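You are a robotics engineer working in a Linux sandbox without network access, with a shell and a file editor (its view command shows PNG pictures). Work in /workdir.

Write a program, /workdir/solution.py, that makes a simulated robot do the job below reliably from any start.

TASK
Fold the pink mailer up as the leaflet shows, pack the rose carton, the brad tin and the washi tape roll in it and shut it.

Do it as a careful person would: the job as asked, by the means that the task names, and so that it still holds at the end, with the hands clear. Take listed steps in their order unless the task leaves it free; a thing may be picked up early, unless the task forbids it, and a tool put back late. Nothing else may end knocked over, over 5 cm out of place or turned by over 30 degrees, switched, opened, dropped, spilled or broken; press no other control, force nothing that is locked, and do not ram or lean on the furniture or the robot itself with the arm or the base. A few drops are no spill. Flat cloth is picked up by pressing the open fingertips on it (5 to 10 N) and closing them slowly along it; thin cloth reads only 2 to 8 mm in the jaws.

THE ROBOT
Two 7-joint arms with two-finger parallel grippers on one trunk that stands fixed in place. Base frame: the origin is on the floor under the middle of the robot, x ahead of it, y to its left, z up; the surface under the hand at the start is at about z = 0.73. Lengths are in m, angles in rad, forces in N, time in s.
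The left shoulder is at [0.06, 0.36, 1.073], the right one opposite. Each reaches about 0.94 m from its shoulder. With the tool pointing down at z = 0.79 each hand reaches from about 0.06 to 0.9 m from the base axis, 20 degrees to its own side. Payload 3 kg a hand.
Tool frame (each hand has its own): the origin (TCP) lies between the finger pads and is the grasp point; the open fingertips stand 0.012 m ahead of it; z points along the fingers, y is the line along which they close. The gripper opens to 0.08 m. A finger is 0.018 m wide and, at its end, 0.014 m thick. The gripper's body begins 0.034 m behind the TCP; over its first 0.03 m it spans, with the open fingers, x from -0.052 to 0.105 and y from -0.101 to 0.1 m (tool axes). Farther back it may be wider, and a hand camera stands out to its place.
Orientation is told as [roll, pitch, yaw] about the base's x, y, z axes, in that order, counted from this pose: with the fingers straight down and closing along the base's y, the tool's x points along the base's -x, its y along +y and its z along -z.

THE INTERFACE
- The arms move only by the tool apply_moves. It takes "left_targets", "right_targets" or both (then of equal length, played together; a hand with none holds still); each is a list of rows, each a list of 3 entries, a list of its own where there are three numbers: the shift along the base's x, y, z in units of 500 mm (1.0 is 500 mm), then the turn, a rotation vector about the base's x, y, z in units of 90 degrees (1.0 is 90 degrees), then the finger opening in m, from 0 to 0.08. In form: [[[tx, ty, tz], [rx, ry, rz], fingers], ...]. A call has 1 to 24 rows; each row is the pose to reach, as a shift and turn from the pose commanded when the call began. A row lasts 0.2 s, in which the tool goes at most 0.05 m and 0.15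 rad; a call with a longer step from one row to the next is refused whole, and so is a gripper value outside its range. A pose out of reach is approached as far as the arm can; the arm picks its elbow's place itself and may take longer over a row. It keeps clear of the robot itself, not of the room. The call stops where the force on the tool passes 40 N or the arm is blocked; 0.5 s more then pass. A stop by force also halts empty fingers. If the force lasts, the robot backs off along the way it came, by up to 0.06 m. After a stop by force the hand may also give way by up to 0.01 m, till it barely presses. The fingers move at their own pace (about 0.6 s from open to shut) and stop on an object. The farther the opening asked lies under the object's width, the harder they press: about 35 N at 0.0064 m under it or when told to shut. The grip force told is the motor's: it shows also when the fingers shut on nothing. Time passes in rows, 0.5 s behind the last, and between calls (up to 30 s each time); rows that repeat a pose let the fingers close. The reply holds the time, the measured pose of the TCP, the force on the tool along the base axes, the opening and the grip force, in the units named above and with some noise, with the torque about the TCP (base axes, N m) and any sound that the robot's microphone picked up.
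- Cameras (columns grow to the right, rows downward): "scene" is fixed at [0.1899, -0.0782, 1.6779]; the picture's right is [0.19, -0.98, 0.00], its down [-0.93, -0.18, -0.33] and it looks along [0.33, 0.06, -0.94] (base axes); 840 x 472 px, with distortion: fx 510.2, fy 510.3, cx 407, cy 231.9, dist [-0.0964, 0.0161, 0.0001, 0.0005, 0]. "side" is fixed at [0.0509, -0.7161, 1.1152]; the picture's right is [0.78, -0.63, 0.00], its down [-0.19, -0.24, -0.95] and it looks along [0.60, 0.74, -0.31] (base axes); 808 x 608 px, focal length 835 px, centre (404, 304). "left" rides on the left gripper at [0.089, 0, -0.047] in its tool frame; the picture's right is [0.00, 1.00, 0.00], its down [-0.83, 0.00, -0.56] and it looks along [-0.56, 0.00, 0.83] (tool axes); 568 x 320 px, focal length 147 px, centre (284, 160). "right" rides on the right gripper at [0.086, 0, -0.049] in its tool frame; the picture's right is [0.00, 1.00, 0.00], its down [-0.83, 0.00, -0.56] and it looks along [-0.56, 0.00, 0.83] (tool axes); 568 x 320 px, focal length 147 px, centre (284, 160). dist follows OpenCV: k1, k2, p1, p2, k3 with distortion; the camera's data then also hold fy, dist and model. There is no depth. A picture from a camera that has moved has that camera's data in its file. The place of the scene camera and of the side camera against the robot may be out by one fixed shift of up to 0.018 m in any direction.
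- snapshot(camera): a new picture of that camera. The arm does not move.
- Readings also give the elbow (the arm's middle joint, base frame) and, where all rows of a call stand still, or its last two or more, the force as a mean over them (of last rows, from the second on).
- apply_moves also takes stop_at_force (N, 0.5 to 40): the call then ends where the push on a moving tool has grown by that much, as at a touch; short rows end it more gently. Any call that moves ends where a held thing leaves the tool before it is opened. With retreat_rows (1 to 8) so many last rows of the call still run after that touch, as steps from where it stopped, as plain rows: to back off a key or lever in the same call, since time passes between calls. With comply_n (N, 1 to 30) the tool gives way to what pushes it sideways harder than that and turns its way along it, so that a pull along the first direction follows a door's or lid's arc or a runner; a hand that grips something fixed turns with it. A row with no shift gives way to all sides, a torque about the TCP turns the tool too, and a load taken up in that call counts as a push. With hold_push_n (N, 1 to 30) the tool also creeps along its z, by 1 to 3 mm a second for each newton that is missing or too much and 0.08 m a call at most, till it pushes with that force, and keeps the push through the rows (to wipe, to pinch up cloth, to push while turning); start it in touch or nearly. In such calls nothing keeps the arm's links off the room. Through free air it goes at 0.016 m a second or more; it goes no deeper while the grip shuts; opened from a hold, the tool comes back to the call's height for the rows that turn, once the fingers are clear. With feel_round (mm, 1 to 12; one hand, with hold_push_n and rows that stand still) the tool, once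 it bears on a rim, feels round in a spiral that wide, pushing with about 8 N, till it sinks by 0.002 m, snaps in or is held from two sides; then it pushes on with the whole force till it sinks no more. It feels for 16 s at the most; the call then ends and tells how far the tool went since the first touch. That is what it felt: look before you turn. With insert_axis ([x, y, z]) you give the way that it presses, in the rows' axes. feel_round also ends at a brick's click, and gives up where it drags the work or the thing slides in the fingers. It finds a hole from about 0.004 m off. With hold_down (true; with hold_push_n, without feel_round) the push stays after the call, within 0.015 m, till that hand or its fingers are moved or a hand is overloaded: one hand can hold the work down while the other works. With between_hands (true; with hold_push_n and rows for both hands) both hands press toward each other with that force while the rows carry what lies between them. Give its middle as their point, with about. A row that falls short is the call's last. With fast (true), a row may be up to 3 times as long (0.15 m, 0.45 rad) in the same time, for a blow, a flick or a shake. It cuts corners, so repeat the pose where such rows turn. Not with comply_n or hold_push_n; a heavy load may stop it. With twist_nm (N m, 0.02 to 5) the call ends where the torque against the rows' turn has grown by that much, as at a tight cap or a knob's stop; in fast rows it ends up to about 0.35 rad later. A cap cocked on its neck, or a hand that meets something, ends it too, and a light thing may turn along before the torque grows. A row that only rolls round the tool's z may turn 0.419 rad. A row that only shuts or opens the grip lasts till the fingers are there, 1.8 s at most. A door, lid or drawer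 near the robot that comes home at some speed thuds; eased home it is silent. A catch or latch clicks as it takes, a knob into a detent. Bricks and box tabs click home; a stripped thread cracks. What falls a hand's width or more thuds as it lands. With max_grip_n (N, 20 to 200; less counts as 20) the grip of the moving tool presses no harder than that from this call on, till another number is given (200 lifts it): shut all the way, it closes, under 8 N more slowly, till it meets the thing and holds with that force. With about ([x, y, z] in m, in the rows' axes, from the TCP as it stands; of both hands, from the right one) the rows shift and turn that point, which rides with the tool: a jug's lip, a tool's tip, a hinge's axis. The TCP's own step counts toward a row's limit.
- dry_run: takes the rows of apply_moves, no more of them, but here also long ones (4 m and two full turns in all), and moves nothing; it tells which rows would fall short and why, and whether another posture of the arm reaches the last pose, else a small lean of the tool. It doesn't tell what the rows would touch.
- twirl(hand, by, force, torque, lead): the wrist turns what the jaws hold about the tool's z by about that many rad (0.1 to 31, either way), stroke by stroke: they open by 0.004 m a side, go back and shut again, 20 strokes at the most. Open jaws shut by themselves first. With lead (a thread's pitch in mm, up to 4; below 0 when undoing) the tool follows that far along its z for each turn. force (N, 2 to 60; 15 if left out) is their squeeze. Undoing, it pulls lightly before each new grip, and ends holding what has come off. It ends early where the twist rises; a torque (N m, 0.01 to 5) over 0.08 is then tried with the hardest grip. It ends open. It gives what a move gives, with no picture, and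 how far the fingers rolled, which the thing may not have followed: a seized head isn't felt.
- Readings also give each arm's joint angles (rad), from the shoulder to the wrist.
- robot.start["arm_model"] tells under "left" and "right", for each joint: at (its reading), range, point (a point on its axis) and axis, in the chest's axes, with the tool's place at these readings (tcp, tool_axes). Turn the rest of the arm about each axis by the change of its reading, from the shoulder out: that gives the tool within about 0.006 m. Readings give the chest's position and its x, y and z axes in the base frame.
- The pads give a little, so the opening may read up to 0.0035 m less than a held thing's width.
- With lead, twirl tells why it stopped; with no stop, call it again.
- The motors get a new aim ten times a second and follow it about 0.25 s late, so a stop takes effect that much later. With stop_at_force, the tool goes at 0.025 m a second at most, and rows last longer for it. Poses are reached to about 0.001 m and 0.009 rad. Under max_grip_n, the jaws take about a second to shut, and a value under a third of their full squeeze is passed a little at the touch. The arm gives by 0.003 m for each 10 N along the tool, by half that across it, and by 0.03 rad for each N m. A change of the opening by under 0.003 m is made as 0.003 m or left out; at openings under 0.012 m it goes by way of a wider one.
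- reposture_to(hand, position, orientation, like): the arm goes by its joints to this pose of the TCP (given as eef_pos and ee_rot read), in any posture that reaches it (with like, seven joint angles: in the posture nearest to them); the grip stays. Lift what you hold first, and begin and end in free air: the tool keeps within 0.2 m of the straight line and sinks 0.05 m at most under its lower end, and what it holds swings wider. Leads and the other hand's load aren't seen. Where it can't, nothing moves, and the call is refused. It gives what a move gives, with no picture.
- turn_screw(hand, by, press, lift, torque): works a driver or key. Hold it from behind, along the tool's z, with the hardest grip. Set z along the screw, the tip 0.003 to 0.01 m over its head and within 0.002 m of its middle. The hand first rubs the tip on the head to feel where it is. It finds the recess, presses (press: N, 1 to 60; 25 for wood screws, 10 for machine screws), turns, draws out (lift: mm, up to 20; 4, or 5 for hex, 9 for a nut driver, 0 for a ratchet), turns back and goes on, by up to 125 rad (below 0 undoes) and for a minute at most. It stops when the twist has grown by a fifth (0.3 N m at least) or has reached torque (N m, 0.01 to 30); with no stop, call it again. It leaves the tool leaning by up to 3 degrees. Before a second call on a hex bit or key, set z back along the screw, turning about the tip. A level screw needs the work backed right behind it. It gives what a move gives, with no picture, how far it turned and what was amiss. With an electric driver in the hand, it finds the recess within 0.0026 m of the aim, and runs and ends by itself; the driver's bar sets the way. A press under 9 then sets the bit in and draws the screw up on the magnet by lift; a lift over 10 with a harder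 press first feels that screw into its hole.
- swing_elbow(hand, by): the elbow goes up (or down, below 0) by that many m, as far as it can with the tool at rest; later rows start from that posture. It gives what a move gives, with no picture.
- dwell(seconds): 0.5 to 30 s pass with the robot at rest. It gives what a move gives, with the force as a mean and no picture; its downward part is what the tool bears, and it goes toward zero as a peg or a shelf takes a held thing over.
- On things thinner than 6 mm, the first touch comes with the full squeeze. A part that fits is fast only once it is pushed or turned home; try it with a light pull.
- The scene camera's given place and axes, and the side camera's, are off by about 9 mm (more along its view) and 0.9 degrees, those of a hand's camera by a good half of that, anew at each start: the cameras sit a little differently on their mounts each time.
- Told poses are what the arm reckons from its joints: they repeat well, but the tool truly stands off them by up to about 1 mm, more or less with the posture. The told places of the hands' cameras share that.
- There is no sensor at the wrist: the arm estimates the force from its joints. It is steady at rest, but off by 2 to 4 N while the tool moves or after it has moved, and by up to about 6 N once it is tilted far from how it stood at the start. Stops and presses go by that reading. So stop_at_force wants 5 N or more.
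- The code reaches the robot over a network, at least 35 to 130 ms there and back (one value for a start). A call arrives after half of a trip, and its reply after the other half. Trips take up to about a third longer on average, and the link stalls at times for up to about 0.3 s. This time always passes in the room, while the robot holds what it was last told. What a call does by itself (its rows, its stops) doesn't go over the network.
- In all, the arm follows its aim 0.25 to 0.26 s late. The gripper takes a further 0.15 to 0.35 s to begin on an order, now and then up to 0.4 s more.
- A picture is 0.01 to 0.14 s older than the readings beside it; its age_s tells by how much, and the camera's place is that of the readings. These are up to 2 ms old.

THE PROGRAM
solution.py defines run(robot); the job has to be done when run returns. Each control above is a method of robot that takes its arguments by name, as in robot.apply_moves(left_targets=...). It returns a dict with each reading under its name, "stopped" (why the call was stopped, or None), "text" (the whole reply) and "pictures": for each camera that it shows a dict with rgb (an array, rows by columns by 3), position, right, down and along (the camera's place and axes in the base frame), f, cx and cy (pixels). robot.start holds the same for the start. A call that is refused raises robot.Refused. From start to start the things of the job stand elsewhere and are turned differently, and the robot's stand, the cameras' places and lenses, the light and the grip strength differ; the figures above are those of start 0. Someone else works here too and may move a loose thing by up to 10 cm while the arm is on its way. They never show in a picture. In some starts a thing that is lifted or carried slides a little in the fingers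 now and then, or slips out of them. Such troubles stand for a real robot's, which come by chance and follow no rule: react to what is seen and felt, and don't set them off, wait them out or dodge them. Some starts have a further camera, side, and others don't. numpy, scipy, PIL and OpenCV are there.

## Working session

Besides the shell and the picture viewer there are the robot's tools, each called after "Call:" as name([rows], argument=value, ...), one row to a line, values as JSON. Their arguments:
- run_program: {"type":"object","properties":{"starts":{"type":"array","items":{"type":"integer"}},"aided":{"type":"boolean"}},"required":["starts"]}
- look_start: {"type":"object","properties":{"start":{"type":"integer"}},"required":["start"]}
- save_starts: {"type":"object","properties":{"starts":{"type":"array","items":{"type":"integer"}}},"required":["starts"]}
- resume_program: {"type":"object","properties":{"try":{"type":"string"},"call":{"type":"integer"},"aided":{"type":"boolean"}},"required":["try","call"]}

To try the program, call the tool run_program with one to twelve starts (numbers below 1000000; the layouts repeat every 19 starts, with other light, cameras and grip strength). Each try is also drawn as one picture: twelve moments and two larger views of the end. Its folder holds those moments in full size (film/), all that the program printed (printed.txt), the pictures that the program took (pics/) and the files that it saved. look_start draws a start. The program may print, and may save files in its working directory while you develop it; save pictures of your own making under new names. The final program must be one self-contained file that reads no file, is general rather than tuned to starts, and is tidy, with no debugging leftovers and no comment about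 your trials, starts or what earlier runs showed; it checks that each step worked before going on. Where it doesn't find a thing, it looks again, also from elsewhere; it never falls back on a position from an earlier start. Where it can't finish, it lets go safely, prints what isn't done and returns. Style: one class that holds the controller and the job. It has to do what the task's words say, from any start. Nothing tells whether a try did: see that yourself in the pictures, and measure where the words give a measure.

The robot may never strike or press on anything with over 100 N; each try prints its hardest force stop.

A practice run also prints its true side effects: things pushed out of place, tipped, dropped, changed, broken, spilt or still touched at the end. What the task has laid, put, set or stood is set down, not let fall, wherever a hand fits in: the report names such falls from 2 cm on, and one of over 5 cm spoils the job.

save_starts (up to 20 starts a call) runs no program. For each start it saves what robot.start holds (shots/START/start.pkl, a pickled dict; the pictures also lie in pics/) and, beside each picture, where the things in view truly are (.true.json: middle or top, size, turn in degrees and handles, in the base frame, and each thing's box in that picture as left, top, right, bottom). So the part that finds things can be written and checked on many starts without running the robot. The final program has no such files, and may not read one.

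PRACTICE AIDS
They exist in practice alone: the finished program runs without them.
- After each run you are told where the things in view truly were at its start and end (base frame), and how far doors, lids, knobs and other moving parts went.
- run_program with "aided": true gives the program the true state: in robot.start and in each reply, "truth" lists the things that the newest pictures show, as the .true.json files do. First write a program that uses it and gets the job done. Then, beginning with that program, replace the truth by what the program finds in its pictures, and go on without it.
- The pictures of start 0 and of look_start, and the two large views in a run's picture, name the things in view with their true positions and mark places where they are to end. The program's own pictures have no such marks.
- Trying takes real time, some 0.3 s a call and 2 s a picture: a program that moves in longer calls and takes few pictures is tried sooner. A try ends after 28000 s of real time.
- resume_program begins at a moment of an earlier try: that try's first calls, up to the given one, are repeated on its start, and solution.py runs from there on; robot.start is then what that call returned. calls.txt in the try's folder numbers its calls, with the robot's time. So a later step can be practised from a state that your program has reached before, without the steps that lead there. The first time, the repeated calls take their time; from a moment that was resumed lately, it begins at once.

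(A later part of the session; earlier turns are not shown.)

View /tmp/w.png

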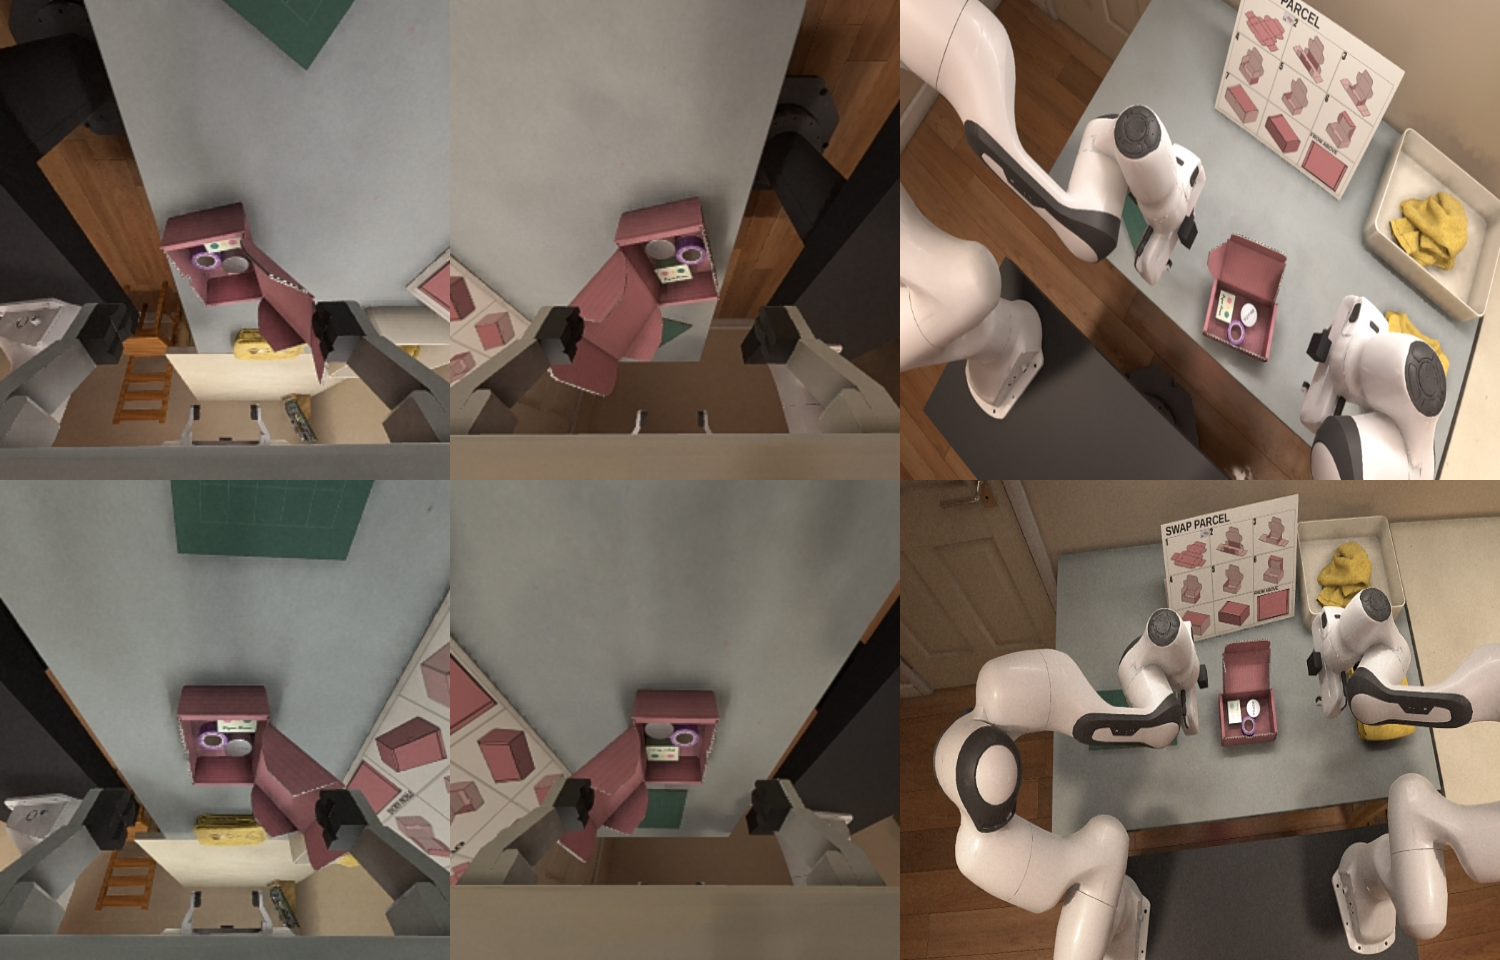

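```bash
cd /workdir; wc -l src/*.py; cat src/1_geometry.py src/2_control.py
```

```text
  162 src/1_geometry.py
  191 src/2_control.py
  359 src/3_vision.py
   66 src/4_things.py
  411 src/5_fold.py
  272 src/6_shut.py
   85 src/7_run.py
 1546 total
"""Fold the pink mailer as its leaflet shows, pack three things in it and shut it.

Lengths are in mm and angles in degrees. The world frame is the robot's base frame with z = 0 on the table.
The box frame has its origin under the middle of the mailer's floor, X to its right and Y toward its lid.
A pose is a tuple of the TCP's place, the tool's axes and the opening of the jaws.
"""
import re
from collections import Counter
from contextlib import suppress

import cv2
import numpy as np
from scipy.spatial.transform import Rotation

TABLE_HEIGHT = 0.73
ATTEMPTS = 6
CELL = 1.5
GLOW = .3
TABLE_TINT = (.005, 0, -.05)
HANDS = ('left', 'right')
CAMERAS = ('left', 'right', 'scene')
SIDES = {-1: 'left', 1: 'right'}
DOWN = np.diag([-1., 1., -1.])
FLIP_X, FLIP_Y = np.diag([-1., 1., 1.]), np.diag([1., -1., 1.])
interp = np.interp


def vec(*values):
    return np.array(values, float)


def sin(degrees):
    return np.sin(np.radians(degrees))


def cos(degrees):
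    return np.cos(np.radians(degrees))


def about(axis, degrees):
    cross = np.array([[0, -axis[2], axis[1]], [axis[2], 0, -axis[0]], [-axis[1], axis[0], 0]])
    return np.eye(3) + sin(degrees) * cross + (1 - cos(degrees)) * cross @ cross


def rx(degrees):
    return about((1, 0, 0), degrees)


def ry(degrees):
    return about((0, 1, 0), degrees)


def rz(degrees):
    return about((0, 0, 1), degrees)


def turn_between(start, end):
    """The rotation vector, in rad, from one orientation to another."""
    return Rotation.from_matrix(end @ start.T).as_rotvec()


def wrap(degrees, period=360):
    return (degrees + period / 2) % period - period / 2


def sweep(start, end, step):
    """Evenly spaced values after start, up to end."""
    return list(np.linspace(start, end, int(abs(end - start) / step) + 2)[1:])


def touching(point, axes, spot, opening):
    """The pose that puts a spot of the hand, given in the tool frame, on a point."""
    return vec(*point) - axes @ vec(*spot), axes, opening


def shifted(pose, x=0., y=0., z=0.):
    return pose[0] + vec(x, y, z), pose[1], pose[2]


def drawn_back(pose, distance):
    return pose[0] - distance * pose[1][:, 2], pose[1], pose[2]


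def settling(pose, depth):
    """Poses that come down to a surface ever more slowly, and end so far under it."""
    return [shifted(pose, z=height) for height in [40, 22, 12, 7, 4] + sweep(4, -depth, .8)]


def jaws(pose, *openings):
    """The same pose with each of these openings."""
    return [(pose[0], pose[1], opening) for opening in openings]


def cut_pattern():
    """Each panel of the flat blank: its parent, a point on its crease, the way it extends, and its outline."""
    def flip(outline, x, y=1):
        return [(a * x, b * y) for a, b in outline]

    ear = [(80, 54), (126.3, 54.5), (126.3, 86), (102, 101.8), (80, 101.8)]
    wing = [(72, 108), (85, 112), (97, 120), (107, 132), (115, 150), (115, 181.5), (72, 198)]
    tuck = [(68, 204), (68, 232), (62, 244), (50, 250)]
    inner = [(143, 48), (194, 46), (194, 8), (197, 8)]
    panels = {
        'floor': (None, None, None, [(-83.2, -51.5), (83.2, -51.5), (83.2, 51.5), (-83.2, 51.5)]),
        'front': ('floor', (0, -51.5), (0, -1), [(-80, -51.5), (-80, -104), (80, -104), (80, -51.5)]),
        'back': ('floor', (0, 51.5), (0, 1), [(-80, 51.5), (-80, 104.4), (80, 104.4), (80, 51.5)]),
        'lid': ('back', (0, 104.4), (0, 1), [(-72, 104.4), (-72, 204), (72, 204), (72, 104.4)]),
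        'tuck': ('lid', (0, 204), (0, 1), tuck + flip(tuck, -1)[::-1]),
    }
    for side, name in SIDES.items():
        for part, parent, crease, outline in (
                ('front ear', 'front', 80, flip(ear, 1, -1)),
                ('back ear', 'back', 80, ear),
                ('wing', 'lid', 72, wing),
                ('outer', 'floor', 83.2, [(83.2, -52), (136.2, -52), (136.2, 52), (83.2, 52)]),
                ('top', f'{name} outer', 136.2, [(136.2, -50), (143, -49), (143, 49), (136.2, 50)]),
                ('inner', f'{name} top', 143, inner + flip(inner, 1, -1)[::-1])):
            panels[f'{name} {part}'] = (parent, (side * crease, 0), (side, 0), flip(outline, side))
    return panels


PANELS = cut_pattern()
CARD, BOARD = 3., 6.
SIDE_CHAIN = (53, 6.8, 51)
LID_CHAIN = (53, 99.6, 46)
THINGS = {'rose carton': (54, 40, 21), 'brad tin': (44, 44, 20), 'washi tape roll': (44, 44, 20)}
# Where each thing comes down in the box, where it is slid to, and the offset and tilt of the grip on it.
STOWING = {
    'rose carton': {'over': (-21, 14), 'goal': (-23, 20), 'grip': (-8, 8)},
    'brad tin': {'over': (22, 16), 'goal': (23, 26), 'grip': (-3, 8)},
    'washi tape roll': {'over': (4, -23), 'goal': (5, -14), 'grip': (-5, 0)},
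}


def panel_frames(folds):
    """For each panel, the rotation and shift that take it from the flat blank to these fold angles."""
    frames = {'floor': (np.eye(3), np.zeros(3))}
    for name, (parent, crease, way, _) in PANELS.items():
        if parent:
            turn, pivot = about((way[1], -way[0], 0), folds.get(name, 0)), vec(*crease, CARD / 2)
            axes, shift = frames[parent]
            frames[name] = (axes @ turn, shift + axes @ (pivot - turn @ pivot))
    return frames


def on_panel(name, folds, point):
    axes, shift = panel_frames(folds)[name]
    return axes @ vec(*point) + shift


def chain_end(lengths, angles, tilt=90, below=0., squeeze=0.):
    """Where a fingertip bears on the end of a chain of panels, as (outward, up) from the chain's first crease.

    The finger leans by tilt; its tip lies so far below the card's end and presses into it by squeeze."""
    point, heading = vec(0, CARD / 2), 0
    for length, angle in zip(lengths, angles):
        heading += angle
        point = point + length * vec(cos(heading), sin(heading))
    along, finger = vec(cos(heading), sin(heading)), max(heading, 90 - tilt)
    return point + CARD / 2 * vec(along[1], -along[0]) - below * vec(cos(finger), sin(finger)) - squeeze * along


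class MailerPacker:
    """Drives both arms, keeps track of the mailer in the cameras, and does the job step by step."""

    def __init__(self, robot):
        self.robot = robot
        self.reading = robot.start
        self.arms = robot.start['arm_model']
        self.chest = vec(*robot.start['chest position'])
        self.aim = {hand: self.measured(hand) for hand in HANDS}
        self.mounts = {camera: np.zeros(6) for camera in CAMERAS}
        self.gains = {}
        self.box = None
        self.folds = {name: 0. for name in PANELS if name != 'floor'}
        self.holder = None
        self.grip_box = None
        self.grip_angle = None
        self.anchor = None
        self.pressing = None
        self.clicked = False
        self.laden = False
        self.swept = set()
        self.locked = set()
        self.lid_home = False
        self.obstacles = None
        self.board = None
        self.things = {}
        self.packed = set()
        self.pattern, self.rim = self.sample_pattern()

    # ------------------------------------------------------------------ arm control

    def measured(self, hand):
        place = (vec(*self.reading[f'{hand}_eef_pos']) - vec(0, 0, TABLE_HEIGHT)) * 1000
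        axes = Rotation.from_euler('xyz', self.reading[f'{hand}_ee_rot']).as_matrix() @ DOWN
        return place, axes, self.reading[f'{hand}_opening'] * 1000

    def force(self, hand):
        return vec(*self.reading[f'{hand}_ft_force'])

    def relax(self, *hands):
        """Note that these hands are now told to stay where they are."""
        for hand in hands:
            self.aim[hand] = self.measured(hand)[:2] + self.aim[hand][2:]

    def world(self, pose, side=1, box=None):
        """A pose in the box frame, mirrored for the box's left side, in the world frame."""
        x, y, yaw = self.box if box is None else box
        place, axes, opening = pose
        if side < 0:
            place, axes = FLIP_X @ place, FLIP_X @ axes @ FLIP_Y
        return vec(x, y, 0) + rz(yaw) @ place, rz(yaw) @ axes, opening

    def plan_rows(self, paths, step, turn_step):
        """Cut the hands' paths into rows that are short enough."""
        rows, last = [], {hand: self.aim[hand] for hand in paths}
        for poses in zip(*paths.values()):
            goal = dict(zip(paths, poses))
            turns = {hand: turn_between(last[hand][1], goal[hand][1]) for hand in paths}
            count = max(int(max(np.linalg.norm(goal[hand][0] - last[hand][0]) / step,
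                                np.degrees(np.linalg.norm(turns[hand])) / turn_step)) + 1 for hand in paths)
            for share in np.arange(1, count + 1) / count:
                rows.append({hand: (last[hand][0] + share * (goal[hand][0] - last[hand][0]),
                                    Rotation.from_rotvec(share * turns[hand]).as_matrix() @ last[hand][1],
                                    goal[hand][2]) for hand in paths})
            last = goal
        return rows

    def move(self, paths, step=45, turn_step=8, leeway=16, **options):
        """Take one or both hands through lists of world poses. Raises where an arm is stopped or falls short."""
        rows, resumed = self.plan_rows(paths, step, turn_step), 0
        while rows:
            batch = rows[:-(-len(rows) // -(-len(rows) // 24))]
            targets = {f'{hand}_targets': [
                [((row[hand][0] - self.aim[hand][0]) / 500).tolist(),
                 (turn_between(self.aim[hand][1], row[hand][1]) / (np.pi / 2)).tolist(),
                 float(np.clip(row[hand][2], 0, 80)) / 1000] for row in batch] for hand in batch[0]}
            self.reading = self.robot.apply_moves(**targets, **options)
            self.aim.update(batch[-1])
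            self.clicked |= 'click' in self.reading['text']
            stopped = self.reading['stopped']
            if not stopped:
                rows = rows[len(batch):]
                if any(np.linalg.norm(self.measured(hand)[0] - self.aim[hand][0]) > leeway for hand in batch[0]):
                    raise RuntimeError('an arm fell short of its aim')
                continue
            wanted = dict(self.aim)
            self.relax(*HANDS)
            row = re.search(r'row (\d+)', stopped)
            rest = rows[int(row.group(1)) - 1 if row else len(batch) - 1:]
            # Card that slides out from between the pads ends a call, and so does a jolt to a hand that bears down.
            slid = 'left the tool' in stopped and not self.laden
            jolted = f'({self.pressing} hand): the force' in stopped and all(
                hand != self.pressing and np.linalg.norm(self.aim[hand][0] - rest[0][hand][0]) < 8 for hand in rest[0])
            resumed += 1 if slid else 3
            if not (slid or jolted) or resumed > 10:
                raise RuntimeError(stopped)
            if jolted:
                self.bear_down(self.pressing, self.aim[self.pressing][2])
            hands = [hand for hand in HANDS if hand != self.pressing]
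            rows = self.plan_rows({hand: [r.get(hand, wanted[hand]) for r in rest] for hand in hands}, step, turn_step)

    def go(self, hand, poses, side=1, **options):
        """Take one hand through poses in the box frame."""
        self.move({hand: [self.world(pose, side) for pose in poses]}, **options)

    def lift(self, hand, height, **options):
        self.move({hand: [shifted(self.aim[hand], z=height)]}, **options)

    def creep(self, hand, step, wanted, count):
        """Repeat a small step till the hand reads this force against it. Tells whether it does."""
        against = -step / np.linalg.norm(step)
        for _ in range(count):
            if self.force(hand) @ against < wanted:
                self.move({hand: [shifted(self.aim[hand], *step)]})
        return self.force(hand) @ against >= wanted

    def lower(self, hand, pose):
        """Go down gently to a world pose, and tell how far above it something stopped the hand."""
        with suppress(RuntimeError):
            self.move({hand: [pose]}, step=5, stop_at_force=8)
        return self.aim[hand][0][2] - pose[0][2]

    def press_down(self, hand, wanted, reach, step=1.):
        return self.creep(hand, vec(0, 0, -step), wanted, int(reach / step))

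    def bear_down(self, hand, opening):
        """Let a hand push down by itself, and keep that push while the other hand works."""
        self.pressing = hand
        self.move({hand: jaws(self.aim[hand], opening) * 7}, hold_push_n=14, hold_down=True)

    def arm_at(self, hand, joints):
        """The TCP, the tool's axes, and a point and the axis of each joint, at these joint angles."""
        model = self.arms[hand]
        turn, shift, points, axes = np.eye(3), self.chest.copy(), [], []
        for point, axis, angle in zip(np.array(model['point']), np.array(model['axis']), joints - model['at']):
            axis = axis / np.linalg.norm(axis)
            points.append(turn @ point + shift)
            axes.append(turn @ axis)
            joint = about(axis, np.degrees(angle))
            shift, turn = shift + turn @ (point - joint @ point), turn @ joint
        tool = Rotation.from_matrix(np.transpose(model['tool_axes'])).as_matrix()
        return turn @ model['tcp'] + shift, turn @ tool, np.array(points), np.array(axes)

    def elbow_swing(self, hand, joints):
        """How far the elbow is swung outward from above the line from shoulder to wrist."""
        points = self.arm_at(hand, joints)[2]
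        line = (points[5] - points[0]) / np.linalg.norm(points[5] - points[0])
        up = vec(0, 0, 1) - line * line[2]
        out = np.cross(up, line) * (1 if hand == 'left' else -1)
        return np.degrees(np.arctan2((points[3] - points[0]) @ out, (points[3] - points[0]) @ up))

    def joints_for(self, hand, place, axes, swing):
        """Joint angles for a TCP pose in the base frame, with the elbow swung out, found from a plain posture."""
        joints = vec(.1, .4, 0, 2.2, 0, .6, 0)
        first_place, first_axes = self.arm_at(hand, joints)[:2]
        first_swing, turn = self.elbow_swing(hand, joints), turn_between(first_axes, axes)
        for share in np.arange(1, 9) / 8:
            goal_place = first_place + share * (place - first_place)
            goal_axes = Rotation.from_rotvec(share * turn).as_matrix() @ first_axes
            goal_swing = first_swing + min(1, 2 * share) * (swing - first_swing)
            for _ in range(25):
                tcp, tool, points, hinges = self.arm_at(hand, joints)
                now = self.elbow_swing(hand, joints)
                error = np.r_[goal_place - tcp, .3 * turn_between(tool, goal_axes), .003 * (goal_swing - now)]
                if np.linalg.norm(error) < (3e-4 if share == 1 else 5e-3):
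                    break
                slope = [30 * (self.elbow_swing(hand, joints + 1e-4 * unit) - now) for unit in np.eye(7)[:4]]
                jacobian = np.vstack([np.cross(hinges, tcp - points).T, .3 * hinges.T, slope + [0, 0, 0]])
                change = jacobian.T @ np.linalg.solve(jacobian @ jacobian.T + 1e-4 * np.eye(7), error)
                joints = joints + change * min(1, .3 / np.abs(change).max())
        middle = np.mean(self.arms[hand]['range'][6])
        joints[6] = middle + wrap(joints[6] - middle, 2 * np.pi)
        return joints

    def swing_to(self, hand, pose, swing=45):
        """Go through free air to a world pose, with the elbow out so that the forearms keep apart."""
        place = pose[0] / 1000 + vec(0, 0, TABLE_HEIGHT)
        try:
            self.reading = self.robot.reposture_to(
                hand=hand, position=place.tolist(),
                orientation=Rotation.from_matrix(pose[1] @ DOWN).as_euler('xyz').tolist(),
                like=self.joints_for(hand, place, pose[1], swing).tolist())
        except self.robot.Refused:
            self.move({hand: [pose]}, step=30)
            return
        self.relax(hand)
        if self.reading['stopped']:
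            self.relax(*HANDS)
            raise RuntimeError(self.reading['stopped'])
        self.move({hand: [pose]})
```

```bash
cd /workdir; cat src/3_vision.py
```

```text
    # ------------------------------------------------------------------ pictures

    def picture(self, camera):
        """A new picture, with its camera's place, colour maps, and a mask of what the hands leave in view."""
        shot = self.robot.snapshot(camera=camera)['pictures'][camera]
        view = {
            'camera': camera, 'rgb': cv2.GaussianBlur(shot['rgb'].astype(np.float32), (0, 0), .7),
            'place': (vec(*shot['position']) - vec(0, 0, TABLE_HEIGHT)) * 1000,
            'axes': np.array([shot['right'], shot['down'], shot['along']], float),
            'focal': vec(shot['f'], shot.get('fy', shot['f'])), 'middle': vec(shot['cx'], shot['cy']) - .5,
            'lens': shot.get('dist'), 'hands': {hand: self.measured(hand) for hand in HANDS},
        }
        view['open'] = self.hand_mask(view)
        rgb = self.balanced(view)
        red, green, blue = np.log(rgb + 8).transpose(2, 0, 1)
        warm, cool = red - green, blue - green
        pink = np.clip((np.minimum(warm, .75 * warm + 2.5 * cool) + .02) / .16, 0, 1) * (cool < .1 + .5 * warm)
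        return {**view, 'rgb': rgb, 'warm': warm, 'cool': cool, 'pink': pink, 'rosy': rgb @ np.float32([1, -2.5, 1.5])}

    def balanced(self, view):
        """A picture without its camera's colour cast, which is learnt from the table in that camera's first one."""
        camera, rgb = view['camera'], view['rgb']
        if camera not in self.gains:
            table, seen, _ = self.from_above(view, 'rgb', (615, -100), (370, 800), 10)
            colour = np.log(table[seen] + 8)
            self.gains[camera] = np.exp(TABLE_TINT - np.median(colour - colour[:, 1:2], 0)).astype(np.float32)
        return np.where(rgb.min(2, keepdims=True) > 240, rgb, (rgb + 8) * self.gains[camera] - 8)

    def camera_pose(self, view, mounts=None):
        correction = (mounts or self.mounts)[view['camera']]
        axes = Rotation.from_rotvec(correction[3:], degrees=True).as_matrix() @ view['axes']
        return view['place'] + correction[:3] @ view['axes'], axes

    def project(self, view, points, mounts=None):
        """The pixels of world points, and their depths."""
        place, axes = self.camera_pose(view, mounts)
        local = (points - place) @ axes.T
        flat = local[..., :2] / np.maximum(local[..., 2:], 1)
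        if view['lens'] is not None:
            k1, k2, _, _, k3 = view['lens']
            square = np.minimum((flat ** 2).sum(-1, keepdims=True), 1.5)
            flat = flat * (1 + k1 * square + k2 * square ** 2 + k3 * square ** 3)
        return view['middle'] + view['focal'] * flat, local[..., 2]

    @staticmethod
    def sample(image, pixels):
        pixels = np.clip(pixels, -1e4, 1e4).astype(np.float32)
        return cv2.remap(image, pixels[..., 0], pixels[..., 1], cv2.INTER_LINEAR)

    def hand_mask(self, view):
        mask = np.ones(view['rgb'].shape[:2], np.float32)
        for hand, (place, axes, opening) in view['hands'].items():
            blocks = [((-34, -105, -100), (34, 105, -31))]
            for sign in (-1, 1):
                blocks += [((-12, sign * (opening / 2 - 3), -12), (12, sign * (opening / 2 + 20), 15)),
                           ((-14, sign * (opening / 2 - 3), -34), (14, sign * (opening / 2 + 30), -8))]
            if hand != view['camera']:
                blocks += [((-58, -55, -330), (55, 55, -56)), ((30, -22, -92), (115, 22, -36))]
            for low, high in blocks:
                points = np.stack(np.meshgrid(*np.linspace(low, high, 5).T), -1).reshape(-1, 3)
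                pixels, depth = self.project(view, points @ axes.T + place)
                if (depth > 15).sum() > 2:
                    cv2.fillConvexPoly(mask, cv2.convexHull(pixels[depth > 15].astype(np.int32)), 0)
        return mask

    def from_above(self, view, key, middle, size, cell, height=0.):
        """One of a picture's maps on a level plane (rows along y, columns along x), and where it is seen."""
        xs, ys = (middle[i] + cell * np.arange(-int(size[i] / 2 / cell), int(size[i] / 2 / cell) + 1) for i in (0, 1))
        grid = np.dstack([*np.meshgrid(xs, ys), np.full((len(ys), len(xs)), height)])
        pixels, depth = self.project(view, grid)
        return self.sample(view[key], pixels), (self.sample(view['open'], pixels) > .99) & (depth > 20), grid

    def vantage(self, hand, middle, apart=125, height=200, turn=0):
        """A pose from which a hand's camera looks in at a place from that hand's side."""
        sign = 1 if hand == 'left' else -1
        heading = rz(sign * (90 + turn))
        place = vec(middle[0], middle[1] + sign * apart, height) + heading @ vec(50, 0, 0)
        return place, heading @ ry(13) @ rz(180) @ DOWN, 80

    # ------------------------------------------------------------------ the mailer's model in pictures

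    @staticmethod
    def sample_pattern():
        """A map of the flat blank by panel number, and points along the panels' rims with their outward normals."""
        pattern, rim = np.zeros((600, 600), np.uint8), []
        for number, (_, _, _, outline) in enumerate(PANELS.values()):
            corners = np.array(outline, float)
            cv2.fillPoly(pattern, [np.round(corners + 300).astype(np.int32)], number + 1)
            way = np.sign(cv2.contourArea(corners.astype(np.float32), True))
            for start, end in zip(corners, np.roll(corners, -1, 0)):
                length = np.linalg.norm(end - start)
                normal, count = way * vec(end[1] - start[1], start[0] - end[0]) / length, int(length / 5) + 1
                rim += [(number, *(start + (end - start) * (i + .5) / count), *normal) for i in range(count)]
        rim = np.array(rim)
        numbers = rim[:, 0].astype(int)
        beyond = np.round(rim[:, 1:3] + 1.4 * rim[:, 3:5] + 300).astype(int)
        names = list(PANELS)
        joined = [other > 0 and (PANELS[names[own]][0] == names[other - 1] or PANELS[names[other - 1]][0] == names[own])
                  for own, other in zip(numbers, pattern[beyond[:, 1], beyond[:, 0]])]
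        return pattern, {'panel': numbers, 'point': np.c_[rim[:, 1:3], np.full(len(rim), CARD / 2)],
                         'normal': np.c_[rim[:, 3:5], np.zeros(len(rim))], 'crease': np.array(joined)}

    @staticmethod
    def placed_panels(box, folds):
        frames, heading = panel_frames(folds).values(), rz(box[2])
        return (np.array([heading @ axes for axes, _ in frames]),
                np.array([heading @ shift for _, shift in frames]) + vec(box[0], box[1], 0))

    def silhouette(self, view, panels, shrink=1):
        numbers = self.rim['panel']
        points = np.einsum('nij,nj->ni', panels[0][numbers], self.rim['point']) + panels[1][numbers]
        pixels, depth = self.project(view, points)
        pixels = (np.clip((pixels + .5) / shrink - .5, -2000, 2000) * 8).astype(np.int32)
        mask = np.zeros([size // shrink for size in view['pink'].shape], np.uint8)
        for number in range(len(PANELS)):
            outline = pixels[(numbers == number) & (depth > 10)]
            if len(outline) > 2:
                cv2.fillPoly(mask, [outline], 1, shift=3)
        return mask

    def search_shape(self, views, loose, stray):
        """Bring the model's silhouette over the pink of the pictures, by trying shifts and fold angles."""
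        votes = [cv2.resize((2 * view['pink'] - 1) * view['open'], None, fx=.5, fy=.5, interpolation=cv2.INTER_AREA)
                 for view in views]
        expected = dict(self.folds)

        def score(box, folds):
            panels = self.placed_panels(box, folds)
            cover = sum(vote[self.silhouette(view, panels, 2) > 0].sum() for view, vote in zip(views, votes))
            return cover - sum(.6 * abs(folds[name] - expected[name]) for name in loose)

        if stray > 32:
            shifts = [vec(x, y, turn) for x in range(-120, 121, 24) for y in range(-120, 121, 24)
                      for turn in range(-45, 46, 15)]
            self.box = self.box + max(shifts, key=lambda shift: score(self.box + shift, self.folds))
        best = score(self.box, self.folds)
        for size in [size for size in (32, 16, 8, 4, 2) if size <= stray] or [0]:
            for _ in range(8 if size else 0):
                trials = [self.box + sign * size * step for step in np.diag([1, 1, .4]) for sign in (-1, 1)]
                scores = [score(box, self.folds) for box in trials]
                if max(scores) <= best:
                    break
                best, self.box = max(scores), trials[int(np.argmax(scores))]
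            if size == 8 and 'back' in loose and 'lid' in loose:
                shapes = [{**self.folds, 'back': a, 'lid': b} for a in range(0, 91, 9) for b in range(-54, 91, 9)]
                self.folds = max([self.folds] + shapes, key=lambda folds: score(self.box, folds))
                best = score(self.box, self.folds)
            for name in loose if size <= 8 else ():
                angles = self.folds[name] + vec(-7, -3, 3, 7)
                if size in (8, 0) or size == stray:
                    angles = np.r_[angles, np.arange(-60 if name == 'lid' else 0, 116, 8)]
                for angle in angles:
                    trial = score(self.box, {**self.folds, name: angle})
                    if trial > best:
                        best, self.folds[name] = trial, angle

    def visible_rim(self, view, panels):
        """The rim points at which a picture should change from pink to something else."""
        numbers, eye = self.rim['panel'], self.camera_pose(view)[0]
        eyes = np.einsum('nji,nj->ni', panels[0], eye - panels[1])
        sight = eyes[numbers] - self.rim['point']
        sight /= np.linalg.norm(sight, axis=1, keepdims=True)
        facing = np.sign(sight[:, 2:]) * vec(0, 0, 1)
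        toward = (sight * self.rim['normal']).sum(1, keepdims=True)
        round_fold = self.rim['normal'] * np.abs(sight[:, 2:]) - facing * toward
        round_fold /= np.linalg.norm(round_fold, axis=1, keepdims=True) + 1e-9
        local = self.rim['point'] + CARD / 2 * np.where(self.rim['crease'][:, None], round_fold, facing)

        def placed(points):
            return np.einsum('nij,nj->ni', panels[0][numbers], points) + panels[1][numbers]

        points = placed(local)
        pixels, depth = self.project(view, points)
        tangent = self.project(view, placed(local + np.cross(vec(0, 0, 1), self.rim['normal'])))[0] - pixels
        outward = self.project(view, placed(local + self.rim['normal']))[0] - pixels
        normal = tangent[:, ::-1] * (1, -1) / (np.linalg.norm(tangent, axis=1, keepdims=True) + 1e-9)
        normal *= np.sign((normal * outward).sum(1, keepdims=True))
        seen = (depth > 25) & (np.abs(sight[:, 2]) > .12)
        for offset in (-4, 4):
            seen &= self.sample(view['open'], (pixels + offset * normal)[None])[0] > .99
        for number, (axes, shift, own_eye) in enumerate(zip(*panels, eyes)):
            ray = (points - shift) @ axes - own_eye
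            share = (CARD / 2 - own_eye[2]) / np.where(np.abs(ray[:, 2]) < 1e-6, 1e-6, ray[:, 2])
            cells = np.clip(own_eye[:2] + share[:, None] * ray[:, :2] + 300.5, 0, 599).astype(int)
            seen &= ~((numbers != number) & (share > 0) & ((1 - share) * depth > 2.5)
                      & (self.pattern[cells[:, 1], cells[:, 0]] == number + 1))
        mask = self.silhouette(view, panels)
        outline = self.sample(mask, (pixels + 3 * normal)[None])[0] == 0
        cut_face = ~self.rim['crease'] & (toward[:, 0] * CARD * view['focal'][0] > 1.2 * depth)
        keep = np.flatnonzero(seen & (outline | cut_face))
        return {'index': keep, 'local': local[keep], 'pixel': pixels[keep], 'normal': normal[keep],
                'weight': np.where(outline[keep], 1, .4)}

    def match_rim(self, view, panels, reach):
        """The visible rim points, each with the nearby place where the pink of the picture ends."""
        rim = self.visible_rim(view, panels)
        if not len(rim['index']):
            return None
        steps = np.arange(-reach - 2, reach + 2.1, .5)
        lines = rim['pixel'][:, None] + steps[:, None] * rim['normal'][:, None]
        along = rim['normal'][:, None, ::-1] * (1, -1)
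        pink, rosy = (np.mean([self.sample(view[key], lines + i * along) for i in (-1, 0, 1)], 0)
                      for key in ('pink', 'rosy'))
        drop = pink[:, :-8] - np.minimum(pink[:, 8:], pink[:, 6:-2])
        slope = rosy[:, 2:-6] - rosy[:, 6:-2]
        merit = np.clip(drop - .3, 0, .5) * np.clip(slope, 0, None) * np.exp(-.5 * (steps[4:-4] / reach) ** 2)
        best, each = np.clip(merit.argmax(1), 1, merit.shape[1] - 2), np.arange(len(merit))
        before, peak, after = (slope[each, best + i] for i in (-1, 0, 1))
        fine = np.clip((after - before) / np.maximum(2 * (2 * peak - before - after), 1e-3), -1.5, 1.5)
        rim['found'] = rim['pixel'] + (steps[4:-4][best] + .5 * fine - GLOW)[:, None] * rim['normal']
        rim['matched'] = merit[each, best] > .5
        return rim

    def fit_model(self, views, slack, cameras=(), reaches=(8, 5, 3, 2, 2)):
        """Fit the mailer's place, the folds named in slack and these cameras' mounts to the edges in pictures.

        Tells what share of the model's outline the hands' cameras found."""
        names = list(slack)

        def unpack(values):
            mounts = dict(zip(cameras, values[3 + len(names):].reshape(-1, 6)))
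            return values[:3], {**self.folds, **dict(zip(names, values[3:]))}, {**self.mounts, **mounts}

        def misses(values):
            box, folds, mounts = unpack(values)
            axes, shifts = self.placed_panels(box, folds)
            parts = []
            for view, rim in matches:
                numbers = self.rim['panel'][rim['index']]
                points = np.einsum('nij,nj->ni', axes[numbers], rim['local']) + shifts[numbers]
                parts.append(((self.project(view, points, mounts)[0] - rim['found']) * rim['normal']).sum(1))
            return np.concatenate(parts)

        values = np.concatenate([self.box, [self.folds[name] for name in names], *(self.mounts[c] for c in cameras)])
        prior = np.r_[values[:3 + len(names)], np.zeros(6 * len(cameras))]
        spread = np.r_[5, 5, 3, list(slack.values()), [6, 6, 6, .7, .7, .7] * len(cameras)]
        for reach in reaches:
            panels = self.placed_panels(self.box, self.folds)
            matches = [(view, rim) for view in views for rim in [self.match_rim(view, panels, reach)] if rim]
            if not matches:
                return 0.
            weight, matched = (np.concatenate([rim[key] for _, rim in matches]) for key in ('weight', 'matched'))
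            near = np.concatenate([np.full(len(rim['index']), view['camera'] in HANDS) for view, rim in matches])
            miss = misses(values)
            jacobian = np.array([(misses(values + .05 * unit) - miss) / .05 for unit in np.eye(len(values))]).T
            change = np.zeros(len(values))
            for cut in reach * vec(1.5, 1, .8, .7):
                trust = np.where(near, .5, 1) * weight * matched
                trust *= np.clip(1 - ((miss + jacobian @ change) / cut) ** 2, 0, 1) ** 2
                change = -np.linalg.solve((jacobian.T * trust) @ jacobian + np.diag(spread ** -2.),
                                          (jacobian.T * trust) @ miss + (values - prior) / spread ** 2)
            values = values + change
            self.box, self.folds, self.mounts = unpack(values)
        return (weight * near) @ (matched & (np.abs(miss + jacobian @ change) < 1.2)) / max(weight @ near, 1)

    def look(self, *loose, stray=8):
        """Measure the mailer with all cameras. The folds named may be far from what is expected."""
        views = [self.picture(camera) for camera in CAMERAS]
        box, folds, fits = self.box, self.folds, []
        for reach in (stray, 32, 120):
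            self.box, self.folds = box.copy(), dict(folds)
            self.search_shape(views[:2], loose, reach)
            fits.append((self.fit_model(views, self.slack(loose)) - .05 * len(fits), self.box, self.folds))
            if fits[-1][0] > .68:
                break
        match, self.box, self.folds = max(fits, key=lambda fit: fit[0])
        if match < .43:
            self.box, self.folds = box, folds
            raise RuntimeError('the mailer is not seen as expected')

    def slack(self, loose):
        """How far each fold may be off: little while it is still flat or is locked in the box."""
        return {name: 10 if name in loose else 1 if self.fixed(name) or abs(angle) < 3 else 4
                for name, angle in self.folds.items()}

    def fixed(self, name):
        """Whether a latched side holds this fold square."""
        return any(name in ('front', 'back') or name.startswith(SIDES[side]) and 'wing' not in name
                   for side in self.locked)

    def note_latch(self, side):
        self.locked.add(side)
        self.folds.update({name: 90 for name in self.folds if self.fixed(name)}, front=89, back=88)

    # ------------------------------------------------------------------ finding the blank and the free table

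    def footprint(self, yaw, cell):
        half = int(290 / cell)
        mask = np.zeros((2 * half + 1, 2 * half + 1), np.float32)
        for _, _, _, outline in PANELS.values():
            corners = np.array(outline) @ rz(yaw)[:2, :2].T / cell + half
            cv2.fillPoly(mask, [np.round(corners).astype(np.int32)], 1)
        return mask

    def match_blank(self, views):
        """The place of the flat blank in these pictures, or None."""
        layers = [self.from_above(view, 'pink', (550, -50), (900, 1400), 8, CARD) for view in views]
        pink, grid = np.max([layer * seen for layer, seen, _ in layers], 0), layers[0][2]
        best, box = .55, None
        for yaw in range(-270, 90, 5):
            shape = self.footprint(yaw, 8)
            kernel = (2 * shape - cv2.dilate(shape, np.ones((7, 7)))) / shape.sum()
            _, score, _, (column, row) = cv2.minMaxLoc(cv2.filter2D(pink, -1, kernel, borderType=cv2.BORDER_CONSTANT))
            if score > best:
                best, box = score, vec(*grid[row, column, :2], yaw)
        return box

    def find_blank(self):
        """Find the flat blank, and learn from pictures of it how the hands' cameras truly sit."""
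        self.move({hand: [(vec(480, -300 * side, 300), DOWN, 80)] for side, hand in SIDES.items()})
        for middle in ((470, -130), (430, -250), (500, 0), (470, -130)):
            for hand in HANDS:
                self.swing_to(hand, self.vantage(hand, middle, 170, 300), 40)
            views = [self.picture(camera) for camera in CAMERAS]
            self.box = self.match_blank(views)
            if self.box is None:
                continue
            middle = self.world((vec(0, 45, 0), DOWN, 0))[0]
            middle[0] = np.clip(middle[0], 450, 540)
            for turn in (65, 0, -65):
                self.move({hand: [self.vantage(hand, middle, 130, 220, turn)] for hand in HANDS})
                views += [self.picture(hand) for hand in HANDS]
            self.mounts = {camera: np.zeros(6) for camera in CAMERAS}
            self.search_shape(views[3:], (), 16)
            if self.fit_model(views, {}, CAMERAS, (12, 8, 8, 5, 3, 2, 2)) > .75:
                self.map_table(views)
                return
        raise RuntimeError('the flat mailer was not found')

    def map_table(self, views):
        """Mark what is not bare table, by the vote of several pictures, and find the board with the things on it."""
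        against, total, green = 0, 0, 0
        for view in views:
            warm, seen, grid = self.from_above(view, 'warm', (550, -100), (800, 1500), 5)
            cool, light = (self.from_above(view, key, (550, -100), (800, 1500), 5)[0] for key in ('cool', 'rgb'))
            local = np.clip((grid - vec(*self.box[:2], 0)) @ rz(self.box[2]) + 300, 0, 599).astype(int)
            blank, around = (cv2.dilate(self.pattern, np.ones((size, size)))[local[..., 1], local[..., 0]] > 0
                             for size in (25, 70))
            table, light = around & ~blank & seen, light.sum(2)
            if table.sum() < 100:
                continue
            warm, cool = warm - np.median(warm[table]), cool - np.median(cool[table])
            other = (np.hypot(warm, cool) > .16) | (light < .35 * np.median(light[table]))
            against, total, green = against + (other & seen & ~blank), total + seen, green + (seen & (warm < -.2))
        self.obstacles = cv2.medianBlur((against > .55 * total).astype(np.uint8), 3), grid
        count, _, stats, middles = cv2.connectedComponentsWithStats((green > .5 * total).astype(np.uint8))
        if count > 1:
            self.board = grid[0, 0, :2] + 5 * middles[1 + stats[1:, cv2.CC_STAT_AREA].argmax()]

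    def free_spot(self, wish, near, far, left, right, nearest=440):
        """The place closest to the wish that has so much bare table before, behind, left and right of it."""
        blocked, grid = self.obstacles
        kernel = np.ones(((left + right) // 5 + 1, (near + far) // 5 + 1), np.float32)
        crowding = cv2.filter2D(blocked.astype(np.float32), -1, kernel, anchor=(near // 5, right // 5))
        offset = grid[..., :2] - wish
        cost = 4 * crowding + np.hypot(2 * offset[..., 0], offset[..., 1])
        cost[(np.abs(grid[..., 1] - self.box[1]) > 300) | (grid[..., 0] < nearest)] = np.inf
        return grid[np.unravel_index(cost.argmin(), cost.shape)][:2]
```

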